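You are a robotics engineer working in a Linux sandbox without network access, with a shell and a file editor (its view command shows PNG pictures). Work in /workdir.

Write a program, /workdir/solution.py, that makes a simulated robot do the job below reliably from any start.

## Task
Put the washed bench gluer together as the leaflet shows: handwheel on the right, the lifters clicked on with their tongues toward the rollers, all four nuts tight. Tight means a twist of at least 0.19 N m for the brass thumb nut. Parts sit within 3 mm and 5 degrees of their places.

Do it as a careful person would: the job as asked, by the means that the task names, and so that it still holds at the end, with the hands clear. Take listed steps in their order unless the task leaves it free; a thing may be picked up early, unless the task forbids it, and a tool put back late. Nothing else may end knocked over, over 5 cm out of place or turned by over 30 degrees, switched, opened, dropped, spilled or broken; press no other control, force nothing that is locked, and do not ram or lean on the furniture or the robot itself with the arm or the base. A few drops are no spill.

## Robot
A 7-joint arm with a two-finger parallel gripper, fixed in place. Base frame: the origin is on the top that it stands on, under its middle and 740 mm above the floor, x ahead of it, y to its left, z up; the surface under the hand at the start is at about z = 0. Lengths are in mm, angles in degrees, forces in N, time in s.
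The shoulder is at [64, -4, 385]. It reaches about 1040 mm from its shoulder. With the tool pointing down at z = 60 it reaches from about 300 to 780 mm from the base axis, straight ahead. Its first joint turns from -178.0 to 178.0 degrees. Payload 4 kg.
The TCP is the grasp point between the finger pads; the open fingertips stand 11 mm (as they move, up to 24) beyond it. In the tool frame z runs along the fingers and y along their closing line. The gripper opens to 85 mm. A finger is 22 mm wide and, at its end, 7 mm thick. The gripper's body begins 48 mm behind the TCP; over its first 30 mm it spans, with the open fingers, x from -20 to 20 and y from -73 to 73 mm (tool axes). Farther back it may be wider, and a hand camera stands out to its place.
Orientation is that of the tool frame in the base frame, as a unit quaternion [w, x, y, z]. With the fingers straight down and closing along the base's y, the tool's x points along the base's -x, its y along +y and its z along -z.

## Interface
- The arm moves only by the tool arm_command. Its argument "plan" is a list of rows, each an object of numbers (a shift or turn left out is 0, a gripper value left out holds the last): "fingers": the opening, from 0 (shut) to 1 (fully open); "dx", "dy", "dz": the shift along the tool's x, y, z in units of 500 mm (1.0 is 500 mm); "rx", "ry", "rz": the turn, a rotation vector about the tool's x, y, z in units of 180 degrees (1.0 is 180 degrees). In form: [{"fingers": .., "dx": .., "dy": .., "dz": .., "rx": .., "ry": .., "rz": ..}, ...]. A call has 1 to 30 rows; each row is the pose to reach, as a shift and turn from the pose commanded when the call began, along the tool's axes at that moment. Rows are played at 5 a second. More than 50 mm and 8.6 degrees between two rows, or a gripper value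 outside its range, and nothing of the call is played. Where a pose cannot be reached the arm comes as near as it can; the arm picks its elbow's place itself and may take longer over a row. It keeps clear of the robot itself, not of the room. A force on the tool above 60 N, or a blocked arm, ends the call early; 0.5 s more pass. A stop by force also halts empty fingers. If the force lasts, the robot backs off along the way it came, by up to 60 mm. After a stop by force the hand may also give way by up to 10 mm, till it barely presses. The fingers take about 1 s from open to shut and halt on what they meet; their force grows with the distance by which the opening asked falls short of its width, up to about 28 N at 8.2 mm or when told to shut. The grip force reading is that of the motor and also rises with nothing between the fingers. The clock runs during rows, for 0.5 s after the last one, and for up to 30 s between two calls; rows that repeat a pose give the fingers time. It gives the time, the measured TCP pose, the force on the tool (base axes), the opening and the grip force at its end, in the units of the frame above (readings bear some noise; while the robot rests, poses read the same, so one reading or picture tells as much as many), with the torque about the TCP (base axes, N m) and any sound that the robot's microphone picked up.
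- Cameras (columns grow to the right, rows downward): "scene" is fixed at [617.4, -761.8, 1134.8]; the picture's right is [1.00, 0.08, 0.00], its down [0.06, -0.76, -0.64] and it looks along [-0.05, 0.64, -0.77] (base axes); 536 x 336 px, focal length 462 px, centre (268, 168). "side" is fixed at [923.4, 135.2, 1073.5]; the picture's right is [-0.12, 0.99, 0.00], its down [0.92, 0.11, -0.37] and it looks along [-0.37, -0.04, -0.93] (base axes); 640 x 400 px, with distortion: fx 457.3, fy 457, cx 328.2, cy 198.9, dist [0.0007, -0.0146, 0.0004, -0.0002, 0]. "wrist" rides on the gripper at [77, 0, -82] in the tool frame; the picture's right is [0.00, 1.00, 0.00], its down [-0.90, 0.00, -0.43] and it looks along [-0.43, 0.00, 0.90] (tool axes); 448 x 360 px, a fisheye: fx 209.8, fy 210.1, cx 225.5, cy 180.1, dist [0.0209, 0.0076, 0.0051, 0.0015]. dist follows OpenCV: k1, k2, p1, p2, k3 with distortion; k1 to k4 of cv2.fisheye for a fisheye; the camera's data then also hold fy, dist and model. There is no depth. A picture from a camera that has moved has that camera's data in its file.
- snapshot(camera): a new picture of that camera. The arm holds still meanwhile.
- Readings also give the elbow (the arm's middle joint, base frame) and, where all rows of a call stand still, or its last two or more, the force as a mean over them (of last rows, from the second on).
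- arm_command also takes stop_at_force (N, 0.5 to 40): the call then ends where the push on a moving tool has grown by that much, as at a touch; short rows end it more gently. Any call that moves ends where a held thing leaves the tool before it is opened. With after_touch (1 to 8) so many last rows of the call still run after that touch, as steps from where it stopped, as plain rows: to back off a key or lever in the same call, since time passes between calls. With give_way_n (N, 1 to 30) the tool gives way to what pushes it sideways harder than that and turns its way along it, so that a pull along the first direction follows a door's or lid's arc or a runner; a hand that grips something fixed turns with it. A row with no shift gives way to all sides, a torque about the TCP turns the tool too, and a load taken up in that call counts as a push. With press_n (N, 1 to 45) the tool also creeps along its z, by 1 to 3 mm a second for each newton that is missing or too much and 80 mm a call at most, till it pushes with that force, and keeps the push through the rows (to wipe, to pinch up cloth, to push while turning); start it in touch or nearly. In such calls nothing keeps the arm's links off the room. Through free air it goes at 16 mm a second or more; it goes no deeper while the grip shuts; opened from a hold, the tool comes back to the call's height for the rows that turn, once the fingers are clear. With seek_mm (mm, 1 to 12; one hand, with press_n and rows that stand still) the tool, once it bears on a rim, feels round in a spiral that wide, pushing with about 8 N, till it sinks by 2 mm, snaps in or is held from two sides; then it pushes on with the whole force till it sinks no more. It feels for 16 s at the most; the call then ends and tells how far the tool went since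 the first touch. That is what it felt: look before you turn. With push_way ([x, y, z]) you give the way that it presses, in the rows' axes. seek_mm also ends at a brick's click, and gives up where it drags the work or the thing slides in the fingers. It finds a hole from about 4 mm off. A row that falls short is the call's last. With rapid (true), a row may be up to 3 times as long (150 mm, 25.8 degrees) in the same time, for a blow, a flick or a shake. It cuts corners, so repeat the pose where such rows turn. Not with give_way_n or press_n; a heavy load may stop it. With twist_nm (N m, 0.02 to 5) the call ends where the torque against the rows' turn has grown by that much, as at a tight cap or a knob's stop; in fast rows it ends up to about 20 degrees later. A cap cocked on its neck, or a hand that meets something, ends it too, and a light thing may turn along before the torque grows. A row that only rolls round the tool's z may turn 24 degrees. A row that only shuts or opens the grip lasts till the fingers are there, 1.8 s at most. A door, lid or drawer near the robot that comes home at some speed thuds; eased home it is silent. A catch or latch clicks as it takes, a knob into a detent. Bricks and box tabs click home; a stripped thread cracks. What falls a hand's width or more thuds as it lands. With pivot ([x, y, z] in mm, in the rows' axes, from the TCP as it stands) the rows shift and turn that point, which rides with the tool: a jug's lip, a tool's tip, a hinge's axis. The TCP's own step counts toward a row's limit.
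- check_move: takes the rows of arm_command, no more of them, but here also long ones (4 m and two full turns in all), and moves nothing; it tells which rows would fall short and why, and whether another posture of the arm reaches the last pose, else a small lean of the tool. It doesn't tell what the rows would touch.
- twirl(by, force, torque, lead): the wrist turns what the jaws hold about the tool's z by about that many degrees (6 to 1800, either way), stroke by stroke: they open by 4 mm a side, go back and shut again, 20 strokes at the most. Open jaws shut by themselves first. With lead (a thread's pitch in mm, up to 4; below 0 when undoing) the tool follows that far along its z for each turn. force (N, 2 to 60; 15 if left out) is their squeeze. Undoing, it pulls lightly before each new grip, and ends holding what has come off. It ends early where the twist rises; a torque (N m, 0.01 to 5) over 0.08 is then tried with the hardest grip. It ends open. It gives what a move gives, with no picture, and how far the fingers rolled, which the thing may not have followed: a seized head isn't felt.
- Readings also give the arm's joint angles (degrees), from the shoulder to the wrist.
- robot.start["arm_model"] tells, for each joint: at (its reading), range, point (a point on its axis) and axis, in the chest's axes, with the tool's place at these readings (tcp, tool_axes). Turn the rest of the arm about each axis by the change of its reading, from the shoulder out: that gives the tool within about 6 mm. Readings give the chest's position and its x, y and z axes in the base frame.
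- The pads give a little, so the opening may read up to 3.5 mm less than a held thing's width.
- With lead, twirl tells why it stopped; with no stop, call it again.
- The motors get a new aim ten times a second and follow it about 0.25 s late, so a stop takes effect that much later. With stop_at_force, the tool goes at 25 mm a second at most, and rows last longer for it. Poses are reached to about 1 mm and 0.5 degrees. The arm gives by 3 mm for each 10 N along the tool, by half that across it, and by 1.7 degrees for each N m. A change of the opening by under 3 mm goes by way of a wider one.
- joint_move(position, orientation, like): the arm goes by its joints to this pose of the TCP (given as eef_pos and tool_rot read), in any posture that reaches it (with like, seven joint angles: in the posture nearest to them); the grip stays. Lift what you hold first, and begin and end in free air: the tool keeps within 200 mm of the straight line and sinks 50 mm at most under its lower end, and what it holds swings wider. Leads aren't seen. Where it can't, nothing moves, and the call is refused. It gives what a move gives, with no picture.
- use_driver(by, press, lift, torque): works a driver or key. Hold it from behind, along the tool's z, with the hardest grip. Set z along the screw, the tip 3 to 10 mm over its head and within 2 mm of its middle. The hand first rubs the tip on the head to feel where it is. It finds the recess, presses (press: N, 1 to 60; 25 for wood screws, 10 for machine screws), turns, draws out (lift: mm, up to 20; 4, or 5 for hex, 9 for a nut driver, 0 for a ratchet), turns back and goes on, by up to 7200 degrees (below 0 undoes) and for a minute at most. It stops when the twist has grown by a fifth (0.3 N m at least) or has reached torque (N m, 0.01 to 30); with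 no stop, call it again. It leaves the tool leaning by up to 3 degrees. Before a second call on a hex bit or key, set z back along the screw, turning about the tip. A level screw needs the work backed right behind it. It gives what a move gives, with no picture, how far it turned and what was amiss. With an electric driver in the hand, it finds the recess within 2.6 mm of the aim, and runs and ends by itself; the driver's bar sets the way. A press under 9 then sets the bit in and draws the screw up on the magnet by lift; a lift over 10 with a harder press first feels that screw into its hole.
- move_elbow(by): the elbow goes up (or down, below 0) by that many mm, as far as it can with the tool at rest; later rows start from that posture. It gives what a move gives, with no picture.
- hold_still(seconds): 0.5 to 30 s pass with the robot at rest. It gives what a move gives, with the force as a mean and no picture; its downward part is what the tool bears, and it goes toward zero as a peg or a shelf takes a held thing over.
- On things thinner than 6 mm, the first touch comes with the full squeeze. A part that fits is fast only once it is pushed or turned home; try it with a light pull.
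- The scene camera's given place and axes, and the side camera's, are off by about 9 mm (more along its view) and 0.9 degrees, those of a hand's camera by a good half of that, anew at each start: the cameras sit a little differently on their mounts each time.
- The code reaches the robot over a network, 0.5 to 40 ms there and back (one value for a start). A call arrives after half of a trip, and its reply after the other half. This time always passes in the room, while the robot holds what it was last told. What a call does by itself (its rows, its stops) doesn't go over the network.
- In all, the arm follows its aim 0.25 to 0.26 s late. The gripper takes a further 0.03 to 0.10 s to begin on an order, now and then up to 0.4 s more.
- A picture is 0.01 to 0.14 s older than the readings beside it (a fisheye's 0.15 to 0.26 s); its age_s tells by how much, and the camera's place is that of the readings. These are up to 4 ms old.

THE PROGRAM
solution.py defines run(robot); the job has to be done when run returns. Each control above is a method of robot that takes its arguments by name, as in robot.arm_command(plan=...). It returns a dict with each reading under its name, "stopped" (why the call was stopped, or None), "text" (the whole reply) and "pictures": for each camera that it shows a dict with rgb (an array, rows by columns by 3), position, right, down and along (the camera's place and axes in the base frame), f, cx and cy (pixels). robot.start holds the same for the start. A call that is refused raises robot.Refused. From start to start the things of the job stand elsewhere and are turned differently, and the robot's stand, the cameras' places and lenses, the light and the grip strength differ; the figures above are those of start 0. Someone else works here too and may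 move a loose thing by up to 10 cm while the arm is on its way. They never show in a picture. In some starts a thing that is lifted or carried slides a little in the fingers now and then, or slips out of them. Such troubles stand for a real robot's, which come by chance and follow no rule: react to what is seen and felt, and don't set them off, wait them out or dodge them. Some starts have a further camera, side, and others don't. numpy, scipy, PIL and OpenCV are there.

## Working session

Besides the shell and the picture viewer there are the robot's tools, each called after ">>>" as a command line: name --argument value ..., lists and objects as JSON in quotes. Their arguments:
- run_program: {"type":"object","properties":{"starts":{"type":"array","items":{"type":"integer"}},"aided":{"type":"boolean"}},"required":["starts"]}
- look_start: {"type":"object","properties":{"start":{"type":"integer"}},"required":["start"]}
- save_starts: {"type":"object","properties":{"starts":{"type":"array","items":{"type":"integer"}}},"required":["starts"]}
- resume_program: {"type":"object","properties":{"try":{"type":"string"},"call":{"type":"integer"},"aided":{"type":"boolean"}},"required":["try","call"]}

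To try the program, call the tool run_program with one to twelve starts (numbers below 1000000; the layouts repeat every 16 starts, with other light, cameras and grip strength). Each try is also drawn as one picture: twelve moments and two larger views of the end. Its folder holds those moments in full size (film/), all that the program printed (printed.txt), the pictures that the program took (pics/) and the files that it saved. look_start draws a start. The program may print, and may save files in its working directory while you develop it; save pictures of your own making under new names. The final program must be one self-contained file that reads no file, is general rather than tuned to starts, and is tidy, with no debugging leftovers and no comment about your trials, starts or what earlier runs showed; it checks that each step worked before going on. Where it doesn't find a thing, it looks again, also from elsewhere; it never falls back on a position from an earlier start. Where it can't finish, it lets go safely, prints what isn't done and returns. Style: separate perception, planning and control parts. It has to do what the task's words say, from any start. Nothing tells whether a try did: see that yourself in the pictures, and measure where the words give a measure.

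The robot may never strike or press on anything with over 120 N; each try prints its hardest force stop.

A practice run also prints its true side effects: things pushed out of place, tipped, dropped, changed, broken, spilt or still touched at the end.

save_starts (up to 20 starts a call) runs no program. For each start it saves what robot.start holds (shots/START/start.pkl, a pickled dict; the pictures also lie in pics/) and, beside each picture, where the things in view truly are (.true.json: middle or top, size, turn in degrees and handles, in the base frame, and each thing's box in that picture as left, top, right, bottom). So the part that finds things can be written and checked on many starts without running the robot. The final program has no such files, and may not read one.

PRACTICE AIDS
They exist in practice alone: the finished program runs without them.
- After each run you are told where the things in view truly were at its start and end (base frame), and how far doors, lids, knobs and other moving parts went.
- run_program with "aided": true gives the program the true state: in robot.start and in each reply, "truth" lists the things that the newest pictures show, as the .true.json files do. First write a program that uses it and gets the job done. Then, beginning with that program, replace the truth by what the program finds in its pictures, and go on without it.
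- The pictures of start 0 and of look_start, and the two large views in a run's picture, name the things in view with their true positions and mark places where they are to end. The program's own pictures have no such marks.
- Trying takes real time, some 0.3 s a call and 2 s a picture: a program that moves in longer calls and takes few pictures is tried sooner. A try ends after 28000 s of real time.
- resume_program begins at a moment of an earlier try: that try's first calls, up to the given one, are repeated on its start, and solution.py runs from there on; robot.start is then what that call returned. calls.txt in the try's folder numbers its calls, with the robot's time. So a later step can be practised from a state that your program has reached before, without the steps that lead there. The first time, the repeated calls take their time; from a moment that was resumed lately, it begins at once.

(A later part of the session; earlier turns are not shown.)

```bash
cd /workdir && ls && wc -l src/* dev/* && cat build.sh && cat src/a_head.py src/b_shape.py
```

```text
build.sh
dev
pics
runs
shots
solution.py
src
start0
v
     82 src/a_head.py
    132 src/b_shape.py
    164 src/c_parts.py
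    226 src/d_percep.py
    181 src/e_find.py
    155 src/g_plan.py
    113 src/i_control.py
     60 dev/base.py
     15 dev/c1.py
     59 dev/core.py
     76 dev/core0.py
     16 dev/e1.py
     30 dev/e2.py
     36 dev/e3.py
     25 dev/e4.py
     42 dev/e5.py
     17 dev/f1.py
     12 dev/f2.py
     19 dev/f3.py
     11 dev/f4.py
     41 dev/f5.py
      6 dev/f6.py
     29 dev/f7.py
     12 dev/f8.py
      2 dev/frame.pkl
     24 dev/rec.py
  18027 dev/stats.pkl
     11 dev/t1.py
      9 dev/t2.py
      6 dev/t3.py
     20 dev/t4.py
      9 dev/t5.py
     22 dev/t6.py
     34 dev/vw.py
  19723 total
#!/bin/bash
# build.sh [dev files...]
cd /workdir; cat src/*.py "$@" > solution.py; python -c "import ast;ast.parse(open('solution.py').read())" && wc -l solution.py
"""Puts the bench gluer together: trough, glue roller, lifters, feed table, blocks, feed roller, straps, nuts.

Lengths are in mm.  A pose is a 4 x 4 matrix.  The file has four parts: models, perception, planning, control.
"""
import functools
import itertools

import cv2
import numpy as np
from scipy.optimize import least_squares
from scipy.spatial import cKDTree
from scipy.spatial.transform import Rotation

X, Y, Z = np.eye(3)


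def unit(v):
    v = np.asarray(v, float)
    return v / (np.linalg.norm(v, axis=-1, keepdims=True) + 1e-12)


def turn(rotvec):
    return cv2.Rodrigues(np.asarray(rotvec, float))[0]


def turn_about(axis, degrees):
    return turn(np.asarray(axis, float) * np.radians(degrees))


def rotvec_of(R):
    return Rotation.from_matrix(R).as_rotvec()


def pose(p=(0, 0, 0), R=None):
    T = np.eye(4)
    T[:3, 3] = p
    if R is not None:
        T[:3, :3] = R
    return T


def flat_pose(x, y, z=0.0, yaw=0.0):
    return pose((x, y, z), turn_about(Z, yaw))


def inverse(T):
    return pose(-T[:3, :3].T @ T[:3, 3], T[:3, :3].T)


def apply(T, P):
    return np.asarray(P, float) @ T[:3, :3].T + T[:3, 3]


def shifted(T, d):
    return pose(T[:3, 3] + d, T[:3, :3])


def yaw_of(T):
    return np.degrees(np.arctan2(T[1, 0], T[0, 0]))


def angle_between(A, B):
    return np.degrees(np.linalg.norm(rotvec_of(A[:3, :3].T @ B[:3, :3])))


def distance(A, B):
    return np.linalg.norm(A[:3, 3] - B[:3, 3])


def degrees_apart(u, v):
    return np.degrees(np.arccos(np.clip(u @ v, -1, 1)))


def between(A, B, t):
    """The pose a share t of the way from A to B."""
    R = A[:3, :3] @ turn(t * rotvec_of(A[:3, :3].T @ B[:3, :3]))
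    return pose((1 - t) * A[:3, 3] + t * B[:3, 3], R)


def ramp(x, low, high):
    return np.clip((x - low) / (high - low), 0, 1)


# ====================================================================== models

class Box:
    """A convex solid with eight corners, indexed by their side in x, y and z."""

    def __init__(self, xs, ys, zs, paint="grey", corners=None):
        self.paint = paint
        c = np.array(list(itertools.product(sorted(xs), sorted(ys), sorted(zs))), float)
        self.corners = c if corners is None else corners(c)
        grid = self.corners.reshape(2, 2, 2, 3)
        self.faces = [np.moveaxis(grid, a, 0)[s] for a in range(3) for s in (0, 1)]
        middle = self.corners.mean(0)
        normals = unit([np.cross(f[1, 1] - f[0, 0], f[1, 0] - f[0, 1]) for f in self.faces])
        centres = np.array([f.mean((0, 1)) for f in self.faces])
        self.normals = normals * np.sign(((centres - middle) * normals).sum(1))[:, None]
        self.offsets = (centres * self.normals).sum(1)
        self.wire = np.vstack([self.corners] + [P for P, _ in self.edges(25.0)])

    def edges(self, step):
        grid = self.corners.reshape(2, 2, 2, 3)
        for axis in range(3):
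            first, last = np.moveaxis(grid, axis, 0).reshape(2, 4, 3)
            for a, b in zip(first, last):
                n = int(np.linalg.norm(b - a) / step + 0.37)
                if n:
                    yield a + (np.arange(n)[:, None] + 0.5) / n * (b - a), np.tile(unit(b - a), (n, 1))

    def skin(self, step):
        for f, normal in zip(self.faces, self.normals):
            n, m = (max(1, int(np.linalg.norm(e - f[0, 0]) / step + 0.6)) for e in (f[1, 0], f[0, 1]))
            u, v = (g.reshape(-1, 1) for g in np.meshgrid((np.arange(n) + 0.5) / n, (np.arange(m) + 0.5) / m))
            P = (1 - u) * ((1 - v) * f[0, 0] + v * f[0, 1]) + u * ((1 - v) * f[1, 0] + v * f[1, 1])
            yield P, np.tile(normal, (len(P), 1))


class Rod:
    """A cylinder along one of the model's axes."""

    def __init__(self, axis, through, span, radius, paint="steel"):
        self.paint, self.radius = paint, radius
        self.axis, self.u, self.v = np.roll(np.eye(3), -axis, 0)
        base = np.insert(np.array(through, float), axis, 0.0)
        self.ends = np.array([base + s * self.axis for s in sorted(span)])
        ring = self.ring(12)
        self.normals = np.vstack([ring, -self.axis, self.axis])
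        self.offsets = np.r_[ring @ base + 0.966 * radius, -min(span), max(span)]
        self.corners = self.wire = np.vstack([e + radius * ring for e in self.ends])

    def ring(self, n):
        a = np.arange(n)[:, None] * 2 * np.pi / n
        return np.cos(a) * self.u + np.sin(a) * self.v

    def stations(self, step):
        n = max(1, int(np.linalg.norm(self.ends[1] - self.ends[0]) / step + 0.37))
        return self.ends[0] + (np.arange(n)[:, None] + 0.5) / n * (self.ends[1] - self.ends[0])

    def edges(self, step):
        ring = self.ring(max(12, int(2 * np.pi * self.radius / step + 0.37)))
        for end in self.ends:
            yield end + self.radius * ring, np.cross(self.axis, ring)

    def outline(self, eye, step):
        """The two lines along which the mantle is seen edge-on from eye."""
        off = eye - self.ends[0]
        off = off - (off @ self.axis) * self.axis
        c = min(self.radius / (np.linalg.norm(off) + 1e-9), 0.99)
        toward = unit(off)
        P = self.stations(step)
        for side in (1, -1):
            n = c * toward + side * np.sqrt(1 - c * c) * np.cross(self.axis, toward)
            yield P + self.radius * n, np.tile(self.axis, (len(P), 1))

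    def skin(self, step):
        ring = self.ring(max(8, int(2 * np.pi * self.radius / step)))
        for p in self.stations(step):
            yield p + self.radius * ring, ring
        for end, sign in zip(self.ends, (-1, 1)):
            yield end + 0.7 * self.radius * ring, np.tile(sign * self.axis, (len(ring), 1))


class Shape:
    """A rigid thing: convex solids, and upright bores as (x, y, z of both mouths, radius)."""

    def __init__(self, solids, bores=(), step=3.0):
        self.solids, self.step = solids, step
        width = max(len(s.offsets) for s in solids)
        pick = [np.minimum(np.arange(width), len(s.offsets) - 1) for s in solids]
        self.normals = np.array([s.normals[i] for s, i in zip(solids, pick)])
        self.offsets = np.array([s.offsets[i] for s, i in zip(solids, pick)])
        self.corners = np.vstack([s.corners for s in solids])
        self.low, self.high = self.corners.min(0), self.corners.max(0)
        self.radius = np.linalg.norm(self.corners, axis=1).max()
        P, T = (np.vstack(a) for a in zip(*[e for s in solids for e in s.edges(step)]))
        keep = self.on_crease(P, T)
        mouths = [e for x, y, zs, r in bores for e in Rod(2, (x, y), zs, r).edges(step)]
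        self.points = np.vstack([P[keep]] + [e[0] for e in mouths])
        self.tangents = np.vstack([T[keep]] + [e[1] for e in mouths])
        skins = [(P, N, [s.paint] * len(P)) for s in solids for P, N in s.skin(1.5 * step)]
        P, N, paint = (np.concatenate(a) for a in zip(*skins))
        keep = self.clearance(P + 0.3 * N) > 0.1
        for x, y, _, r in bores:
            keep &= np.hypot(P[:, 0] - x, P[:, 1] - y) > r + 1.0
        self.skin, self.skin_normals, self.paint = P[keep], N[keep], paint[keep]
        self.hull = np.vstack([self.skin, self.points, self.corners])

    def clearance(self, P):
        """A lower bound of each point's distance from the shape; below 0 inside it."""
        d = (P @ self.normals.reshape(-1, 3).T).reshape(len(P), *self.offsets.shape) - self.offsets
        return d.max(2).min(1)

    def on_crease(self, P, T):
        """Tells true edges from seams where solids meet flush or lie inside each other."""
        u = unit(np.cross(T, np.eye(3)[np.abs(T).argmin(1)]))
        v = np.cross(T, u)
        angles = (np.arange(8) + 0.5) * np.pi / 4
        inside = sum(self.clearance(P + 0.25 * (np.cos(a) * u + np.sin(a) * v)) < 0 for a in angles)
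        return (inside != 4) & (inside < 8)

    def edges(self, eye):
        lines = [e for s in self.solids if isinstance(s, Rod) for e in s.outline(eye, self.step)]
        return np.vstack([self.points] + [e[0] for e in lines]), np.vstack([self.tangents] + [e[1] for e in lines])

    def hides(self, eye, P, grow=-0.15):
        """Which points lie behind or in the shape, seen from eye."""
        gap = self.offsets + grow - self.normals @ eye
        rate = ((P - eye) @ self.normals.reshape(-1, 3).T).reshape(len(P), *gap.shape)
        t = gap / np.where(np.abs(rate) < 1e-9, 1e-9, rate)
        enter = np.where(rate <= -1e-9, t, 0.0).max(2)
        leave = np.where(rate > -1e-9, t, 1.0).min(2)
        return (np.maximum(enter, 0.0) < np.minimum(leave, 1.0)).any(1)
```

```bash
cd /workdir && cat src/c_parts.py src/d_percep.py
```

```text
def frame_shape():
    """Origin on the bench under the rollers' axis; x to the right, y to the back."""
    solids = [Box((-107, 107), (-73.2, 57.3), (0, 10.4)), Box((-75, 75), (41, 49), (42.5, 57.8))]
    for k in (1, -1):
        wall = (70 * k, 85.8 * k)
        solids += [Box(wall, (-40.2, 53.8), (10.4, 43)), Box(wall, (-40.2, -5.5), (43, 52)),
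                   Box(wall, (5.5, 53.8), (43, 52)), Box(wall, (-71.8, -40.2), (10.4, 63)),
                   Rod(2, (78 * k, -56), (63, 72), 2.9), Box((-60, 60), (29.3 * k, 32.2 * k), (10.4, 16.5))]
        solids += [Rod(2, (78 * k, y), (52, 115), 3.8) for y in (-26, 26)]
        solids += [Box((x + 7.9 * k, x + 11.4 * k), (38.3, 51.5), (43, 62)) for x in (-42, 0, 42)]
    return Shape(solids, step=3.5)


def leaflet_shape():
    def sheet(foot):
        return Box((-215, 215), (0, 1), (0, 265), "paper",
                   lambda c: c + np.where(c[:, 2:] > 0, 55, foot) * Y)
    return Shape([sheet(-96), sheet(96)], step=9.0)


def trough_shape():
    walls = [Box((-67.6, 67.6), (28 * k, 26.3 * k), (2.5, 27.6)) for k in (1, -1)]
    ends = [Box((67.6 * k, 65.9 * k), (-26.3, 26.3), (2.5, 27.6)) for k in (1, -1)]
    return Shape([Box((-67.6, 67.6), (-28, 28), (0, 2.5))] + walls + ends)


def roller_shape(radius, collar, shaft, paint, wheel=()):
    return Shape([Rod(0, (0, 0), (-59.6, 59.6), radius, paint), Rod(0, (0, 0), (-68.4, 68.4), collar),
                  Rod(0, (0, 0), (-89.5, 89.5), shaft), *wheel])


def lifter_shape():
    def taper(c):
        c[:, 2] = np.where(c[:, 1] < -20, np.where(c[:, 2] > 18, 18.8, 18.0), c[:, 2])
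        return c
    legs = [Box((-7, 7), (4 * k, 10 * k), (0, 10.5), "white") for k in (1, -1)]
    return Shape([Box((-7, 7), (-10, 10), (10.5, 24), "white"), *legs,
                  Box((-5, 5), (-31, -10), (14, 21.3), "white", taper)], step=1.5)


def table_shape():
    fences = [Box((44.7 * k, 51.2 * k), (-16, 25.5), (5.3, 18.8), "white") for k in (1, -1)]
    plate = [Box((-86.8, 86.8), (-16, 14.8), (0, 5.3), "white"), Box((-61.8, 61.8), (14.8, 38.8), (0, 5.3), "white")]
    return Shape(plate + fences, [(x, 0, (0, 5.3), 3.4) for x in (-78, 78)])


def block_shape():
    halves = [Box((-7.9, 7.9), (4.2 * k, 34.8 * k), (25, 34), "blue") for k in (1, -1)]
    return Shape([Box((-7.9, 7.9), (-34.8, 34.8), (0, 25), "blue"), *halves],
                 [(0, y, (0, 34), 4.5) for y in (-26, 26)], 2.0)


def strap_shape():
    return Shape([Box((-7.9, 7.9), (-34.9, 34.9), (0, 11.9), "black")],
                 [(0, y, (0, 11.9), 4.5) for y in (-26, 26)], 2.0)


def nut_shape():
    return Shape([Rod(2, (0, 0), (0, 12), 12.1, "brass")], [(0, 0, (0, 12), 4.3)], 2.0)


def rest_shape(inner, outer, half, height, bar, bar_height):
    cheeks = [Box((inner * k, outer * k), (-half, half), (0, height), "wood") for k in (1, -1)]
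    return Shape(cheeks + [Box((-inner, inner), (-bar, bar), (0, bar_height), "wood")])


def fingertip(opening):
    """How far the fingertips stand beyond the TCP; they swing forward as they shut."""
    return np.sqrt(57.5 ** 2 - (opening / 2 - 5.5) ** 2) - 33.0


def hand_solids(opening):
    """The gripper and its camera in the tool frame."""
    tip, half = fingertip(opening), opening / 2
    solids = []
    for k in (1, -1):
        def lean(c):
            back = c[:, 2] < tip - 60
            c[back, 1] = k * np.where(np.abs(c[back, 1]) > half + 10, 66 + 0.07 * opening, 5)
            return c
        solids += [Box((-11, 11), (k * half, k * (half + 7.5)), (tip - 38, tip)),
                   Box((-7.5, 7.5), (k * (half + 7.5), k * (half + 14.5)), (tip - 44, tip - 6)),
                   Box((-15, 15), (k * half, k * (half + 17)), (tip - 46, tip - 38)),
                   Box((-19.5, 19.5), (k * half, k * (half + 34)), (-72, tip - 44), corners=lean),
                   Box((-19.5, 19.5), (0, k * (66 + 0.09 * opening)), (-100, -72))]
    return solids + [Box((-32, 32), (-30, 30), (-85, -50)), Box((-58, 40), (-44, 44), (-135, -80)),
                     Box((40, 103), (-17, 17), (-135, -84)), Box((-48, 48), (-48, 48), (-300, -135))]


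@functools.lru_cache(maxsize=None)
def _hand_shape(opening):
    return Shape(hand_solids(opening), step=8.0)


def hand_shape(opening):
    return _hand_shape(int(round(opening)))


class Grip:
    """Two opposite faces to hold: the closing axis, and the box between the faces."""

    def __init__(self, axis, low, high, cost=0.0, shifts=(0,)):
        self.axis, self.cost, self.shifts = np.eye(3)[axis], cost, shifts
        self.centre, self.half = np.add(low, high) / 2, np.subtract(high, low) / 2
        self.width = 2 * self.half[axis]


class Kind:
    """A sort of thing: its shape and paint, the turns that leave it the same, how it may lie and be held."""

    def __init__(self, name, shape, paint, count=1, twins=(), spin=None, heights=(0.0,), falls=(), grips=()):
        self.name, self.shape, self.paint, self.count = name, shape, paint, count
        self.spin, self.heights, self.grips = spin, heights, grips
        self.middle = (shape.low + shape.high) / 2 if spin is None else (shape.low + shape.high) / 2 * Z
        self.twins = [np.eye(4)] + [self.turned(axis, 180) for axis in twins]
        self.turns_alike = spin is Z or any(axis is Z for axis in twins)
        self.lies = [pose((*-self.middle[:2], heights[0]))] + [self.lying(self.turned(*fall)) for fall in falls]

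    def turned(self, axis, degrees):
        return pose(self.middle, turn_about(axis, degrees)) @ pose(-self.middle)

    def lying(self, T):
        """T, shifted so that the thing rests on the bench with its middle over the origin."""
        return shifted(T, (*-self.middle[:2], -apply(T, self.shape.corners)[:, 2].min()))


FRAME = Kind("frame", frame_shape(), "grey")
LEAFLET = Kind("leaflet", leaflet_shape(), "paper")
ROLLER_REST = Kind("roller rest", rest_shape(70, 86, 54, 28, 7, 10), "wood", twins=[Z])
TABLE_REST = Kind("feed table rest", rest_shape(30, 40, 38, 12, 7, 8), "wood", twins=[Z])
TROUGH = Kind("glue trough", trough_shape(), "grey", twins=[Z], falls=[(X, 90), (X, 180)],
              grips=[Grip(1, (-60, -28, 0), (60, 28, 28), 0, (0, -20, 20))])
GLUE_ROLLER = Kind("glue roller", roller_shape(20, 8, 4.9, "brass", [Rod(0, (0, 0), (89, 101), 20.2, "black")]),
                   "brass", spin=X, heights=(25.0, 20.0), grips=[Grip(1, (-55, -20, -20), (59, 20, 20))])
LIFTER = Kind("sheet lifter", lifter_shape(), "white", 3, falls=[(Y, 90), (Y, -90), (Y, 180), (X, -90)],
              grips=[Grip(0, (-7, -10, 0), (7, 10, 24)), Grip(1, (-5, -31, 12), (5, 10, 24), 6)])
TABLE = Kind("feed table", table_shape(), "white", heights=(12.0, 0.0), falls=[(Y, 180)],
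             grips=[Grip(1, (-40, -16, 0), (40, 39, 5.3))]
             + [Grip(0, (x - 3, -16, 5.3), (x + 3, 25.5, 19), 2) for x in (-48, 48)])
BLOCK = Kind("bearing block", block_shape(), "blue", 2, twins=[Z], falls=[(Y, 90), (Y, 180), (X, 90)],
             grips=[Grip(0, (-8, -35, 0), (8, 35, 34), 0, (0, -18, 18)), Grip(1, (-8, -35, 0), (8, 35, 34), 2)])
FEED_ROLLER = Kind("feed roller", roller_shape(12, 7, 4, "red"), "red", twins=[Z], spin=X, heights=(24.0, 12.0),
                   grips=[Grip(1, (-59, -12, -12), (59, 12, 12))])
STRAP = Kind("top strap", strap_shape(), "black", 2, twins=[Z, X, Y], falls=[(Y, 90)],
             grips=[Grip(0, (-8, -35, 0), (8, 35, 12), 0, (0, -18, 18)), Grip(1, (-8, -35, 0), (8, 35, 12), 2)])
NUT = Kind("thumb nut", nut_shape(), "brass", 4, twins=[X], spin=Z, falls=[(X, 90)],
           grips=[Grip(1, (-9, -12.3, 0), (9, 12.3, 12))])
PARTS = (TROUGH, GLUE_ROLLER, LIFTER, TABLE, BLOCK, FEED_ROLLER, STRAP, NUT)
STAND = Kind("robot stand", Shape([Box((-128, 128), (-128, 228), (0, 102)),
                                   Rod(2, (-70, 175), (102, 900), 45), Rod(2, (60, 0), (102, 440), 55)], step=9.0), "")


class Thing:
    """One thing of a kind, at a pose in the base frame, with the views that show it there."""

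    def __init__(self, kind, T, score=1.0, views=()):
        self.kind, self.T, self.score, self.views = kind, T, score, list(views)
        self.shape = kind.shape

    @property
    def middle(self):
        return apply(self.T, self.kind.middle)


# ================================================================== perception

CAMERA_MOUNT = pose((77, 0, -82), turn_about(Y, -25.55) @ turn_about(Z, 90))


def tones(rgb):
    """Each pixel's warmth, greenness and lightness, as logarithms: light and colour cast only shift them."""
    log = np.log(rgb + 6)
    return np.stack([log[..., 0] - log[..., 2], log[..., 1] - (log[..., 0] + log[..., 2]) / 2, log[..., 1]], -1)


def bench_tone(rgb):
    """The tones of the bench: the warmest of the common browns among these pixels."""
    found = tones(rgb.reshape(-1, 3))
    found = found[(np.abs(found[:, 1]) < 0.1) & (found[:, 2] > np.log(45))]
    counts, edges = np.histogram(found[:, 0], 70, (0.05, 0.75))
    counts = np.convolve(counts, np.hanning(11), "same")
    peaks = (counts >= np.roll(counts, 1)) & (counts >= np.roll(counts, -1)) & (counts >= 0.4 * counts.max())
    found = found[np.abs(found[:, 0] - edges[:-1][peaks][-1]) < 0.07]
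    return np.r_[np.median(found[:, :2], 0), np.percentile(found[:, 2], 70)] if len(found) else np.array([0.3, 0, 4.9])


def paint_maps(rgb, bench):
    """How much each pixel looks like each paint, judged against the bench's tones."""
    warm, green, light = np.moveaxis(tones(cv2.GaussianBlur(rgb, (0, 0), 0.7)) - bench.astype(np.float32), -1, 0)
    blue = ramp(-warm, 0.6, 0.8) * ramp(green, 0.25, 0.15)
    grey = ramp(-warm, 0.09, 0.18) * (1 - blue) * ramp(np.abs(green), 0.18, 0.1)
    glint = ramp(rgb[..., :2].min(2), 225, 245)
    return {"blue": blue, "grey": grey, "steel": grey,
            "bench": ramp(np.abs(warm), 0.2, 0.1) * ramp(np.abs(green), 0.1, 0.05),
            "black": grey * ramp(light, -0.3, -0.65),
            "white": grey * ramp(light, -0.65, -0.3),
            "paper": grey * ramp(light, 0.05, 0.35),
            "brass": np.maximum(ramp(warm, 0.25, 0.45) * ramp(green, 0.02, 0.08), 0.6 * glint),
            "red": ramp(warm, 0.2, 0.4) * ramp(green, -0.08, -0.18),
            "wood": ramp(warm, 0.06, 0.16) * ramp(warm, 0.7, 0.5) * ramp(green, -0.08, -0.03)}


def sample(image, uv, how=cv2.INTER_LINEAR):
    uv = np.asarray(uv, np.float32)
    if uv.ndim == 2:
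        return sample(image, uv[None], how)[0] if len(uv) else np.zeros((0,) + image.shape[2:])
    return cv2.remap(image, uv[..., 0], uv[..., 1], how)


class View:
    """A picture and its camera.  A picture from the hand also knows the tool's pose and opening."""

    def __init__(self, picture, opening=None, bench=None):
        self.rgb, self.bench = picture["rgb"].astype(np.float32), bench
        u, _, vt = np.linalg.svd(np.array([picture[k] for k in ("right", "down", "along")]).T)
        self.given = pose(picture["position"], u @ vt)
        self.focus = np.array([picture["f"], picture.get("fy", picture["f"])])
        self.centre = np.array([picture["cx"], picture["cy"]])
        self.fisheye = picture.get("model") == "fisheye"
        self.dist = np.array(picture.get("dist", np.zeros(5)), float)
        self.opening = opening
        self.correct(np.eye(4), np.zeros(3), 7)

    def correct(self, mount, offset, margin=3):
        """Applies the mount's error (camera frame) and the readings' offset (base frame)."""
        self.pose = shifted(self.given, offset) @ mount
        self.eye = self.pose[:3, 3]
        self.tool = shifted(self.given, offset) @ inverse(CAMERA_MOUNT)
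        self.clear = np.zeros(self.rgb.shape[:2], np.float32)
        self.clear[4:-4, 4:-4] = 1
        if self.fisheye:
            v, u = np.indices(self.clear.shape)
            self.clear[np.hypot(u - self.centre[0], v - self.centre[1]) > 1.07 * self.focus[0]] = 0
        if self.opening is not None:
            self.clear *= 1 - self.silhouette(hand_shape(self.opening).solids[:-2], self.tool, margin)

    def paints(self):
        return paint_maps(self.rgb, bench_tone(self.rgb) if self.bench is None else self.bench)

    def slopes(self):
        """The products xx, xy and yy of the colours' relative slopes."""
        soft = cv2.GaussianBlur(self.rgb, (0, 0), 0.8)
        gx, gy = (cv2.Sobel(soft, -1, *d) / 8 / (soft.mean(2, keepdims=True) + 40) for d in ((1, 0), (0, 1)))
        return np.dstack([(gx * gx).mean(2), (gx * gy).mean(2), (gy * gy).mean(2)])

    def project(self, P, camera=None):
        camera = self.pose if camera is None else camera
        Q = (P - camera[:3, 3]) @ camera[:3, :3]
        k = self.dist
        if self.fisheye:
            r = np.hypot(Q[..., 0], Q[..., 1]) + 1e-9
            a = np.minimum(np.arctan2(r, Q[..., 2]), 1.45)
            scale = a * np.polyval([k[3], k[2], k[1], k[0], 1], a * a) / r
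        else:
            depth = np.maximum(Q[..., 2], 1.0)
            scale = np.polyval([k[4], k[1], k[0], 1], np.minimum((Q[..., :2] ** 2).sum(-1) / depth ** 2, 1.0)) / depth
        return Q[..., :2] * scale[..., None] * self.focus + self.centre

    def silhouette(self, solids, T, margin):
        mask = np.zeros(self.rgb.shape[:2], np.uint8)
        for solid in solids:
            uv = np.clip(self.project(apply(T, solid.wire)), -3000, 3000)
            cv2.fillConvexPoly(mask, cv2.convexHull(uv.round().astype(np.int32)), 1)
        return cv2.dilate(mask, np.ones((2 * margin + 1,) * 2, np.uint8))

    def sees(self, P, blockers=()):
        """Which points are in the picture and hidden neither by the hand nor by the given things."""
        seen = sample(self.clear, self.project(P)) > 0.99
        for thing in blockers:
            back = inverse(thing.T)
            eye, Q = apply(back, self.eye), apply(back, P)
            ray = unit(Q - eye)
            near = seen & (np.linalg.norm(eye - (ray @ eye)[:, None] * ray, axis=1) < thing.shape.radius + 1)
            if near.any():
                seen[near] = ~thing.shape.hides(eye, Q[near], -0.1)
        return seen


def visible_edges(shape, T, view, blockers):
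    """The shape's edge points that the view shows, their directions, and a weight that is low where edges crowd."""
    eye = apply(inverse(T), view.eye)
    P, along = shape.edges(eye)
    keep = ~shape.hides(eye, P)
    keep[keep] = view.sees(apply(T, P[keep]), blockers)
    P, along = P[keep], along[keep]
    uv = view.project(apply(T, P))
    step = view.project(apply(T, P + 0.1 * along)) - uv
    t = unit(step)
    weight = np.minimum(np.linalg.norm(step, axis=1) * 10 * shape.step / 2.5, 1.0)
    i, j = cKDTree(uv).query_pairs(3.5, output_type="ndarray").T
    across = np.abs((uv[i] - uv[j])[:, 0] * t[i, 1] - (uv[i] - uv[j])[:, 1] * t[i, 0])
    close = (across > 0.5) & (across < 2.2) & (np.abs((t[i] * t[j]).sum(1)) > 0.95)
    weight[np.union1d(i[close], j[close])] *= 0.2
    return P, along, weight


def measure_edges(view, W, along, reach):
    """Looks across each edge point for a step in colour: the picture's normal, the offset and the contrast."""
    uv = view.project(W)
    t = unit(view.project(W + 0.1 * along) - uv)
    n = np.c_[-t[:, 1], t[:, 0]]
    s = np.arange(-reach - 1.25, reach + 1.26, 0.25)
    lines = uv[:, None] + s[:, None] * n[:, None]
    profile = sum(sample(view.rgb, lines + k * t[:, None], cv2.INTER_CUBIC) for k in (-1, 0, 1)) / 3
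    step, s = np.linalg.norm(profile[:, 6:] - profile[:, :-6], axis=2), s[3:-3]
    peak = (step[:, 1:-1] >= step[:, 2:]) & (step[:, 1:-1] > step[:, :-2])
    merit = np.where(peak, np.sqrt(step[:, 1:-1]) * np.exp(-(s[1:-1] / reach) ** 2), 0)
    rows, i = np.arange(len(W)), merit.argmax(1) + 1
    a, b, c = step[rows, i - 1], step[rows, i], step[rows, i + 1]
    offset = s[i] + np.clip(0.125 * (a - c) / np.minimum(a - 2 * b + c, -1e-6), -0.2, 0.2)
    contrast = np.where(merit.max(1) > 0, b / (np.linalg.norm(profile[rows, i + 3], axis=1) + 60), 0)
    return n, offset, contrast


def slide_to_fit(shape, T, view, moves, blockers=()):
    """Of the poses that these moves (base frame) make of T, the one whose edges answer best to the picture."""
    P, along, weight = (a[::2] for a in visible_edges(shape, T, view, blockers))
    if len(P) < 5:
        return T
    poses = np.array(moves) @ T
    W = P @ poses[:, :3, :3].transpose(0, 2, 1) + poses[:, None, :3, 3]
    uv = view.project(W)
    tx, ty = np.moveaxis(unit(view.project(W + 0.1 * along @ poses[:, :3, :3].transpose(0, 2, 1)) - uv), -1, 0)
    xx, xy, yy = np.moveaxis(sample(view.slopes, uv), -1, 0)
    across = np.maximum(xx * ty * ty - 2 * xy * tx * ty + yy * tx * tx, 0)
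    answer = ramp(np.sqrt(across) - np.sqrt(np.maximum(xx + yy - across, 0)), 0.005, 0.05) * sample(view.clear, uv)
    return poses[(answer @ weight).argmax()]


def level_shifts(span, step):
    steps = np.arange(-span, span + step / 2, step)
    return [pose((x, y, 0)) for x in steps for y in steps]


def fit_pose(shape, T, views, slack, blockers=(), reaches=(4, 3, 2, 1.5), axes=np.eye(3), pivot=None):
    """Moves the shape till its edges lie on those in the pictures.

    slack: how far it may be off along (mm) and about (degrees) the given axes.
    """
    pivot = (shape.low + shape.high) / 2 if pivot is None else pivot
    prior, moved = 1 / np.maximum(np.r_[slack[:3], np.radians(slack[3:])], 1e-6) ** 2, np.zeros(6)
    for round_, reach in enumerate(reaches):
        if round_ % 2 == 0:
            edges = [visible_edges(shape, T, view, blockers) for view in views]
        centre, rows = apply(T, pivot), []
        for view, (P, along, weight) in zip(views, edges):
            if len(P) < 5:
                continue
            W = apply(T, P)
            n, offset, contrast = measure_edges(view, W, along @ T[:3, :3].T, reach)
            g = ((view.project(W + 0.01 * np.eye(3)[:, None]) - view.project(W)) * n).sum(2).T * 100
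            rows.append(np.c_[g @ axes, np.cross(W - centre, g) @ axes, offset, weight * ramp(contrast, 0.03, 0.14)])
        if not rows:
            break
        rows = np.vstack(rows)
        J, offset, weight, x = rows[:, :6], rows[:, 6], rows[:, 7], np.zeros(6)
        for i in range(5):
            w = weight / (1 + ((offset - J @ x) / (reach * (0.25 if i else 1.0))) ** 2)
            x = np.linalg.solve(J.T @ (J * w[:, None]) + np.diag(prior), J.T @ (w * offset) - prior * moved)
        moved += x
        T = pose(centre + axes @ x[:3], turn(axes @ x[3:])) @ pose(-centre) @ T
    return T


def evidence(shape, T, views, blockers=()):
    """The share of the shape's visible edges that the pictures show, the share of its skin in the right paint,
    and the share of it that the best view shows at all."""
    found = total = painted = skin = shown = 0.0
    for view in views:
        P, along, weight = visible_edges(shape, T, view, blockers)
        if len(P) < 5:
            continue
        _, offset, contrast = measure_edges(view, apply(T, P), along @ T[:3, :3].T, 2.0)
        found += (weight * ramp(contrast, 0.04, 0.1) * ramp(np.abs(offset), 1.3, 0.6)).sum()
        total += weight.sum()
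        eye = apply(inverse(T), view.eye)
        facing = (unit(eye - shape.skin) * shape.skin_normals).sum(1)
        front = np.flatnonzero(facing > 0.15)
        front = front[~shape.hides(eye, shape.skin[front])]
        seen = front[view.sees(apply(T, shape.skin[front]), blockers)]
        shown = max(shown, facing[seen].sum() / (facing[front].sum() + 1e-9))
        area = facing / ((shape.skin - eye) ** 2).sum(1)
        for paint in set(shape.paint[seen]):
            i = seen[shape.paint[seen] == paint]
            painted += area[i] @ sample(view.paints[paint], view.project(apply(T, shape.skin[i])))
            skin += area[i].sum()
    return found / (total + 3.0), painted / (skin + 1e-12), shown
```

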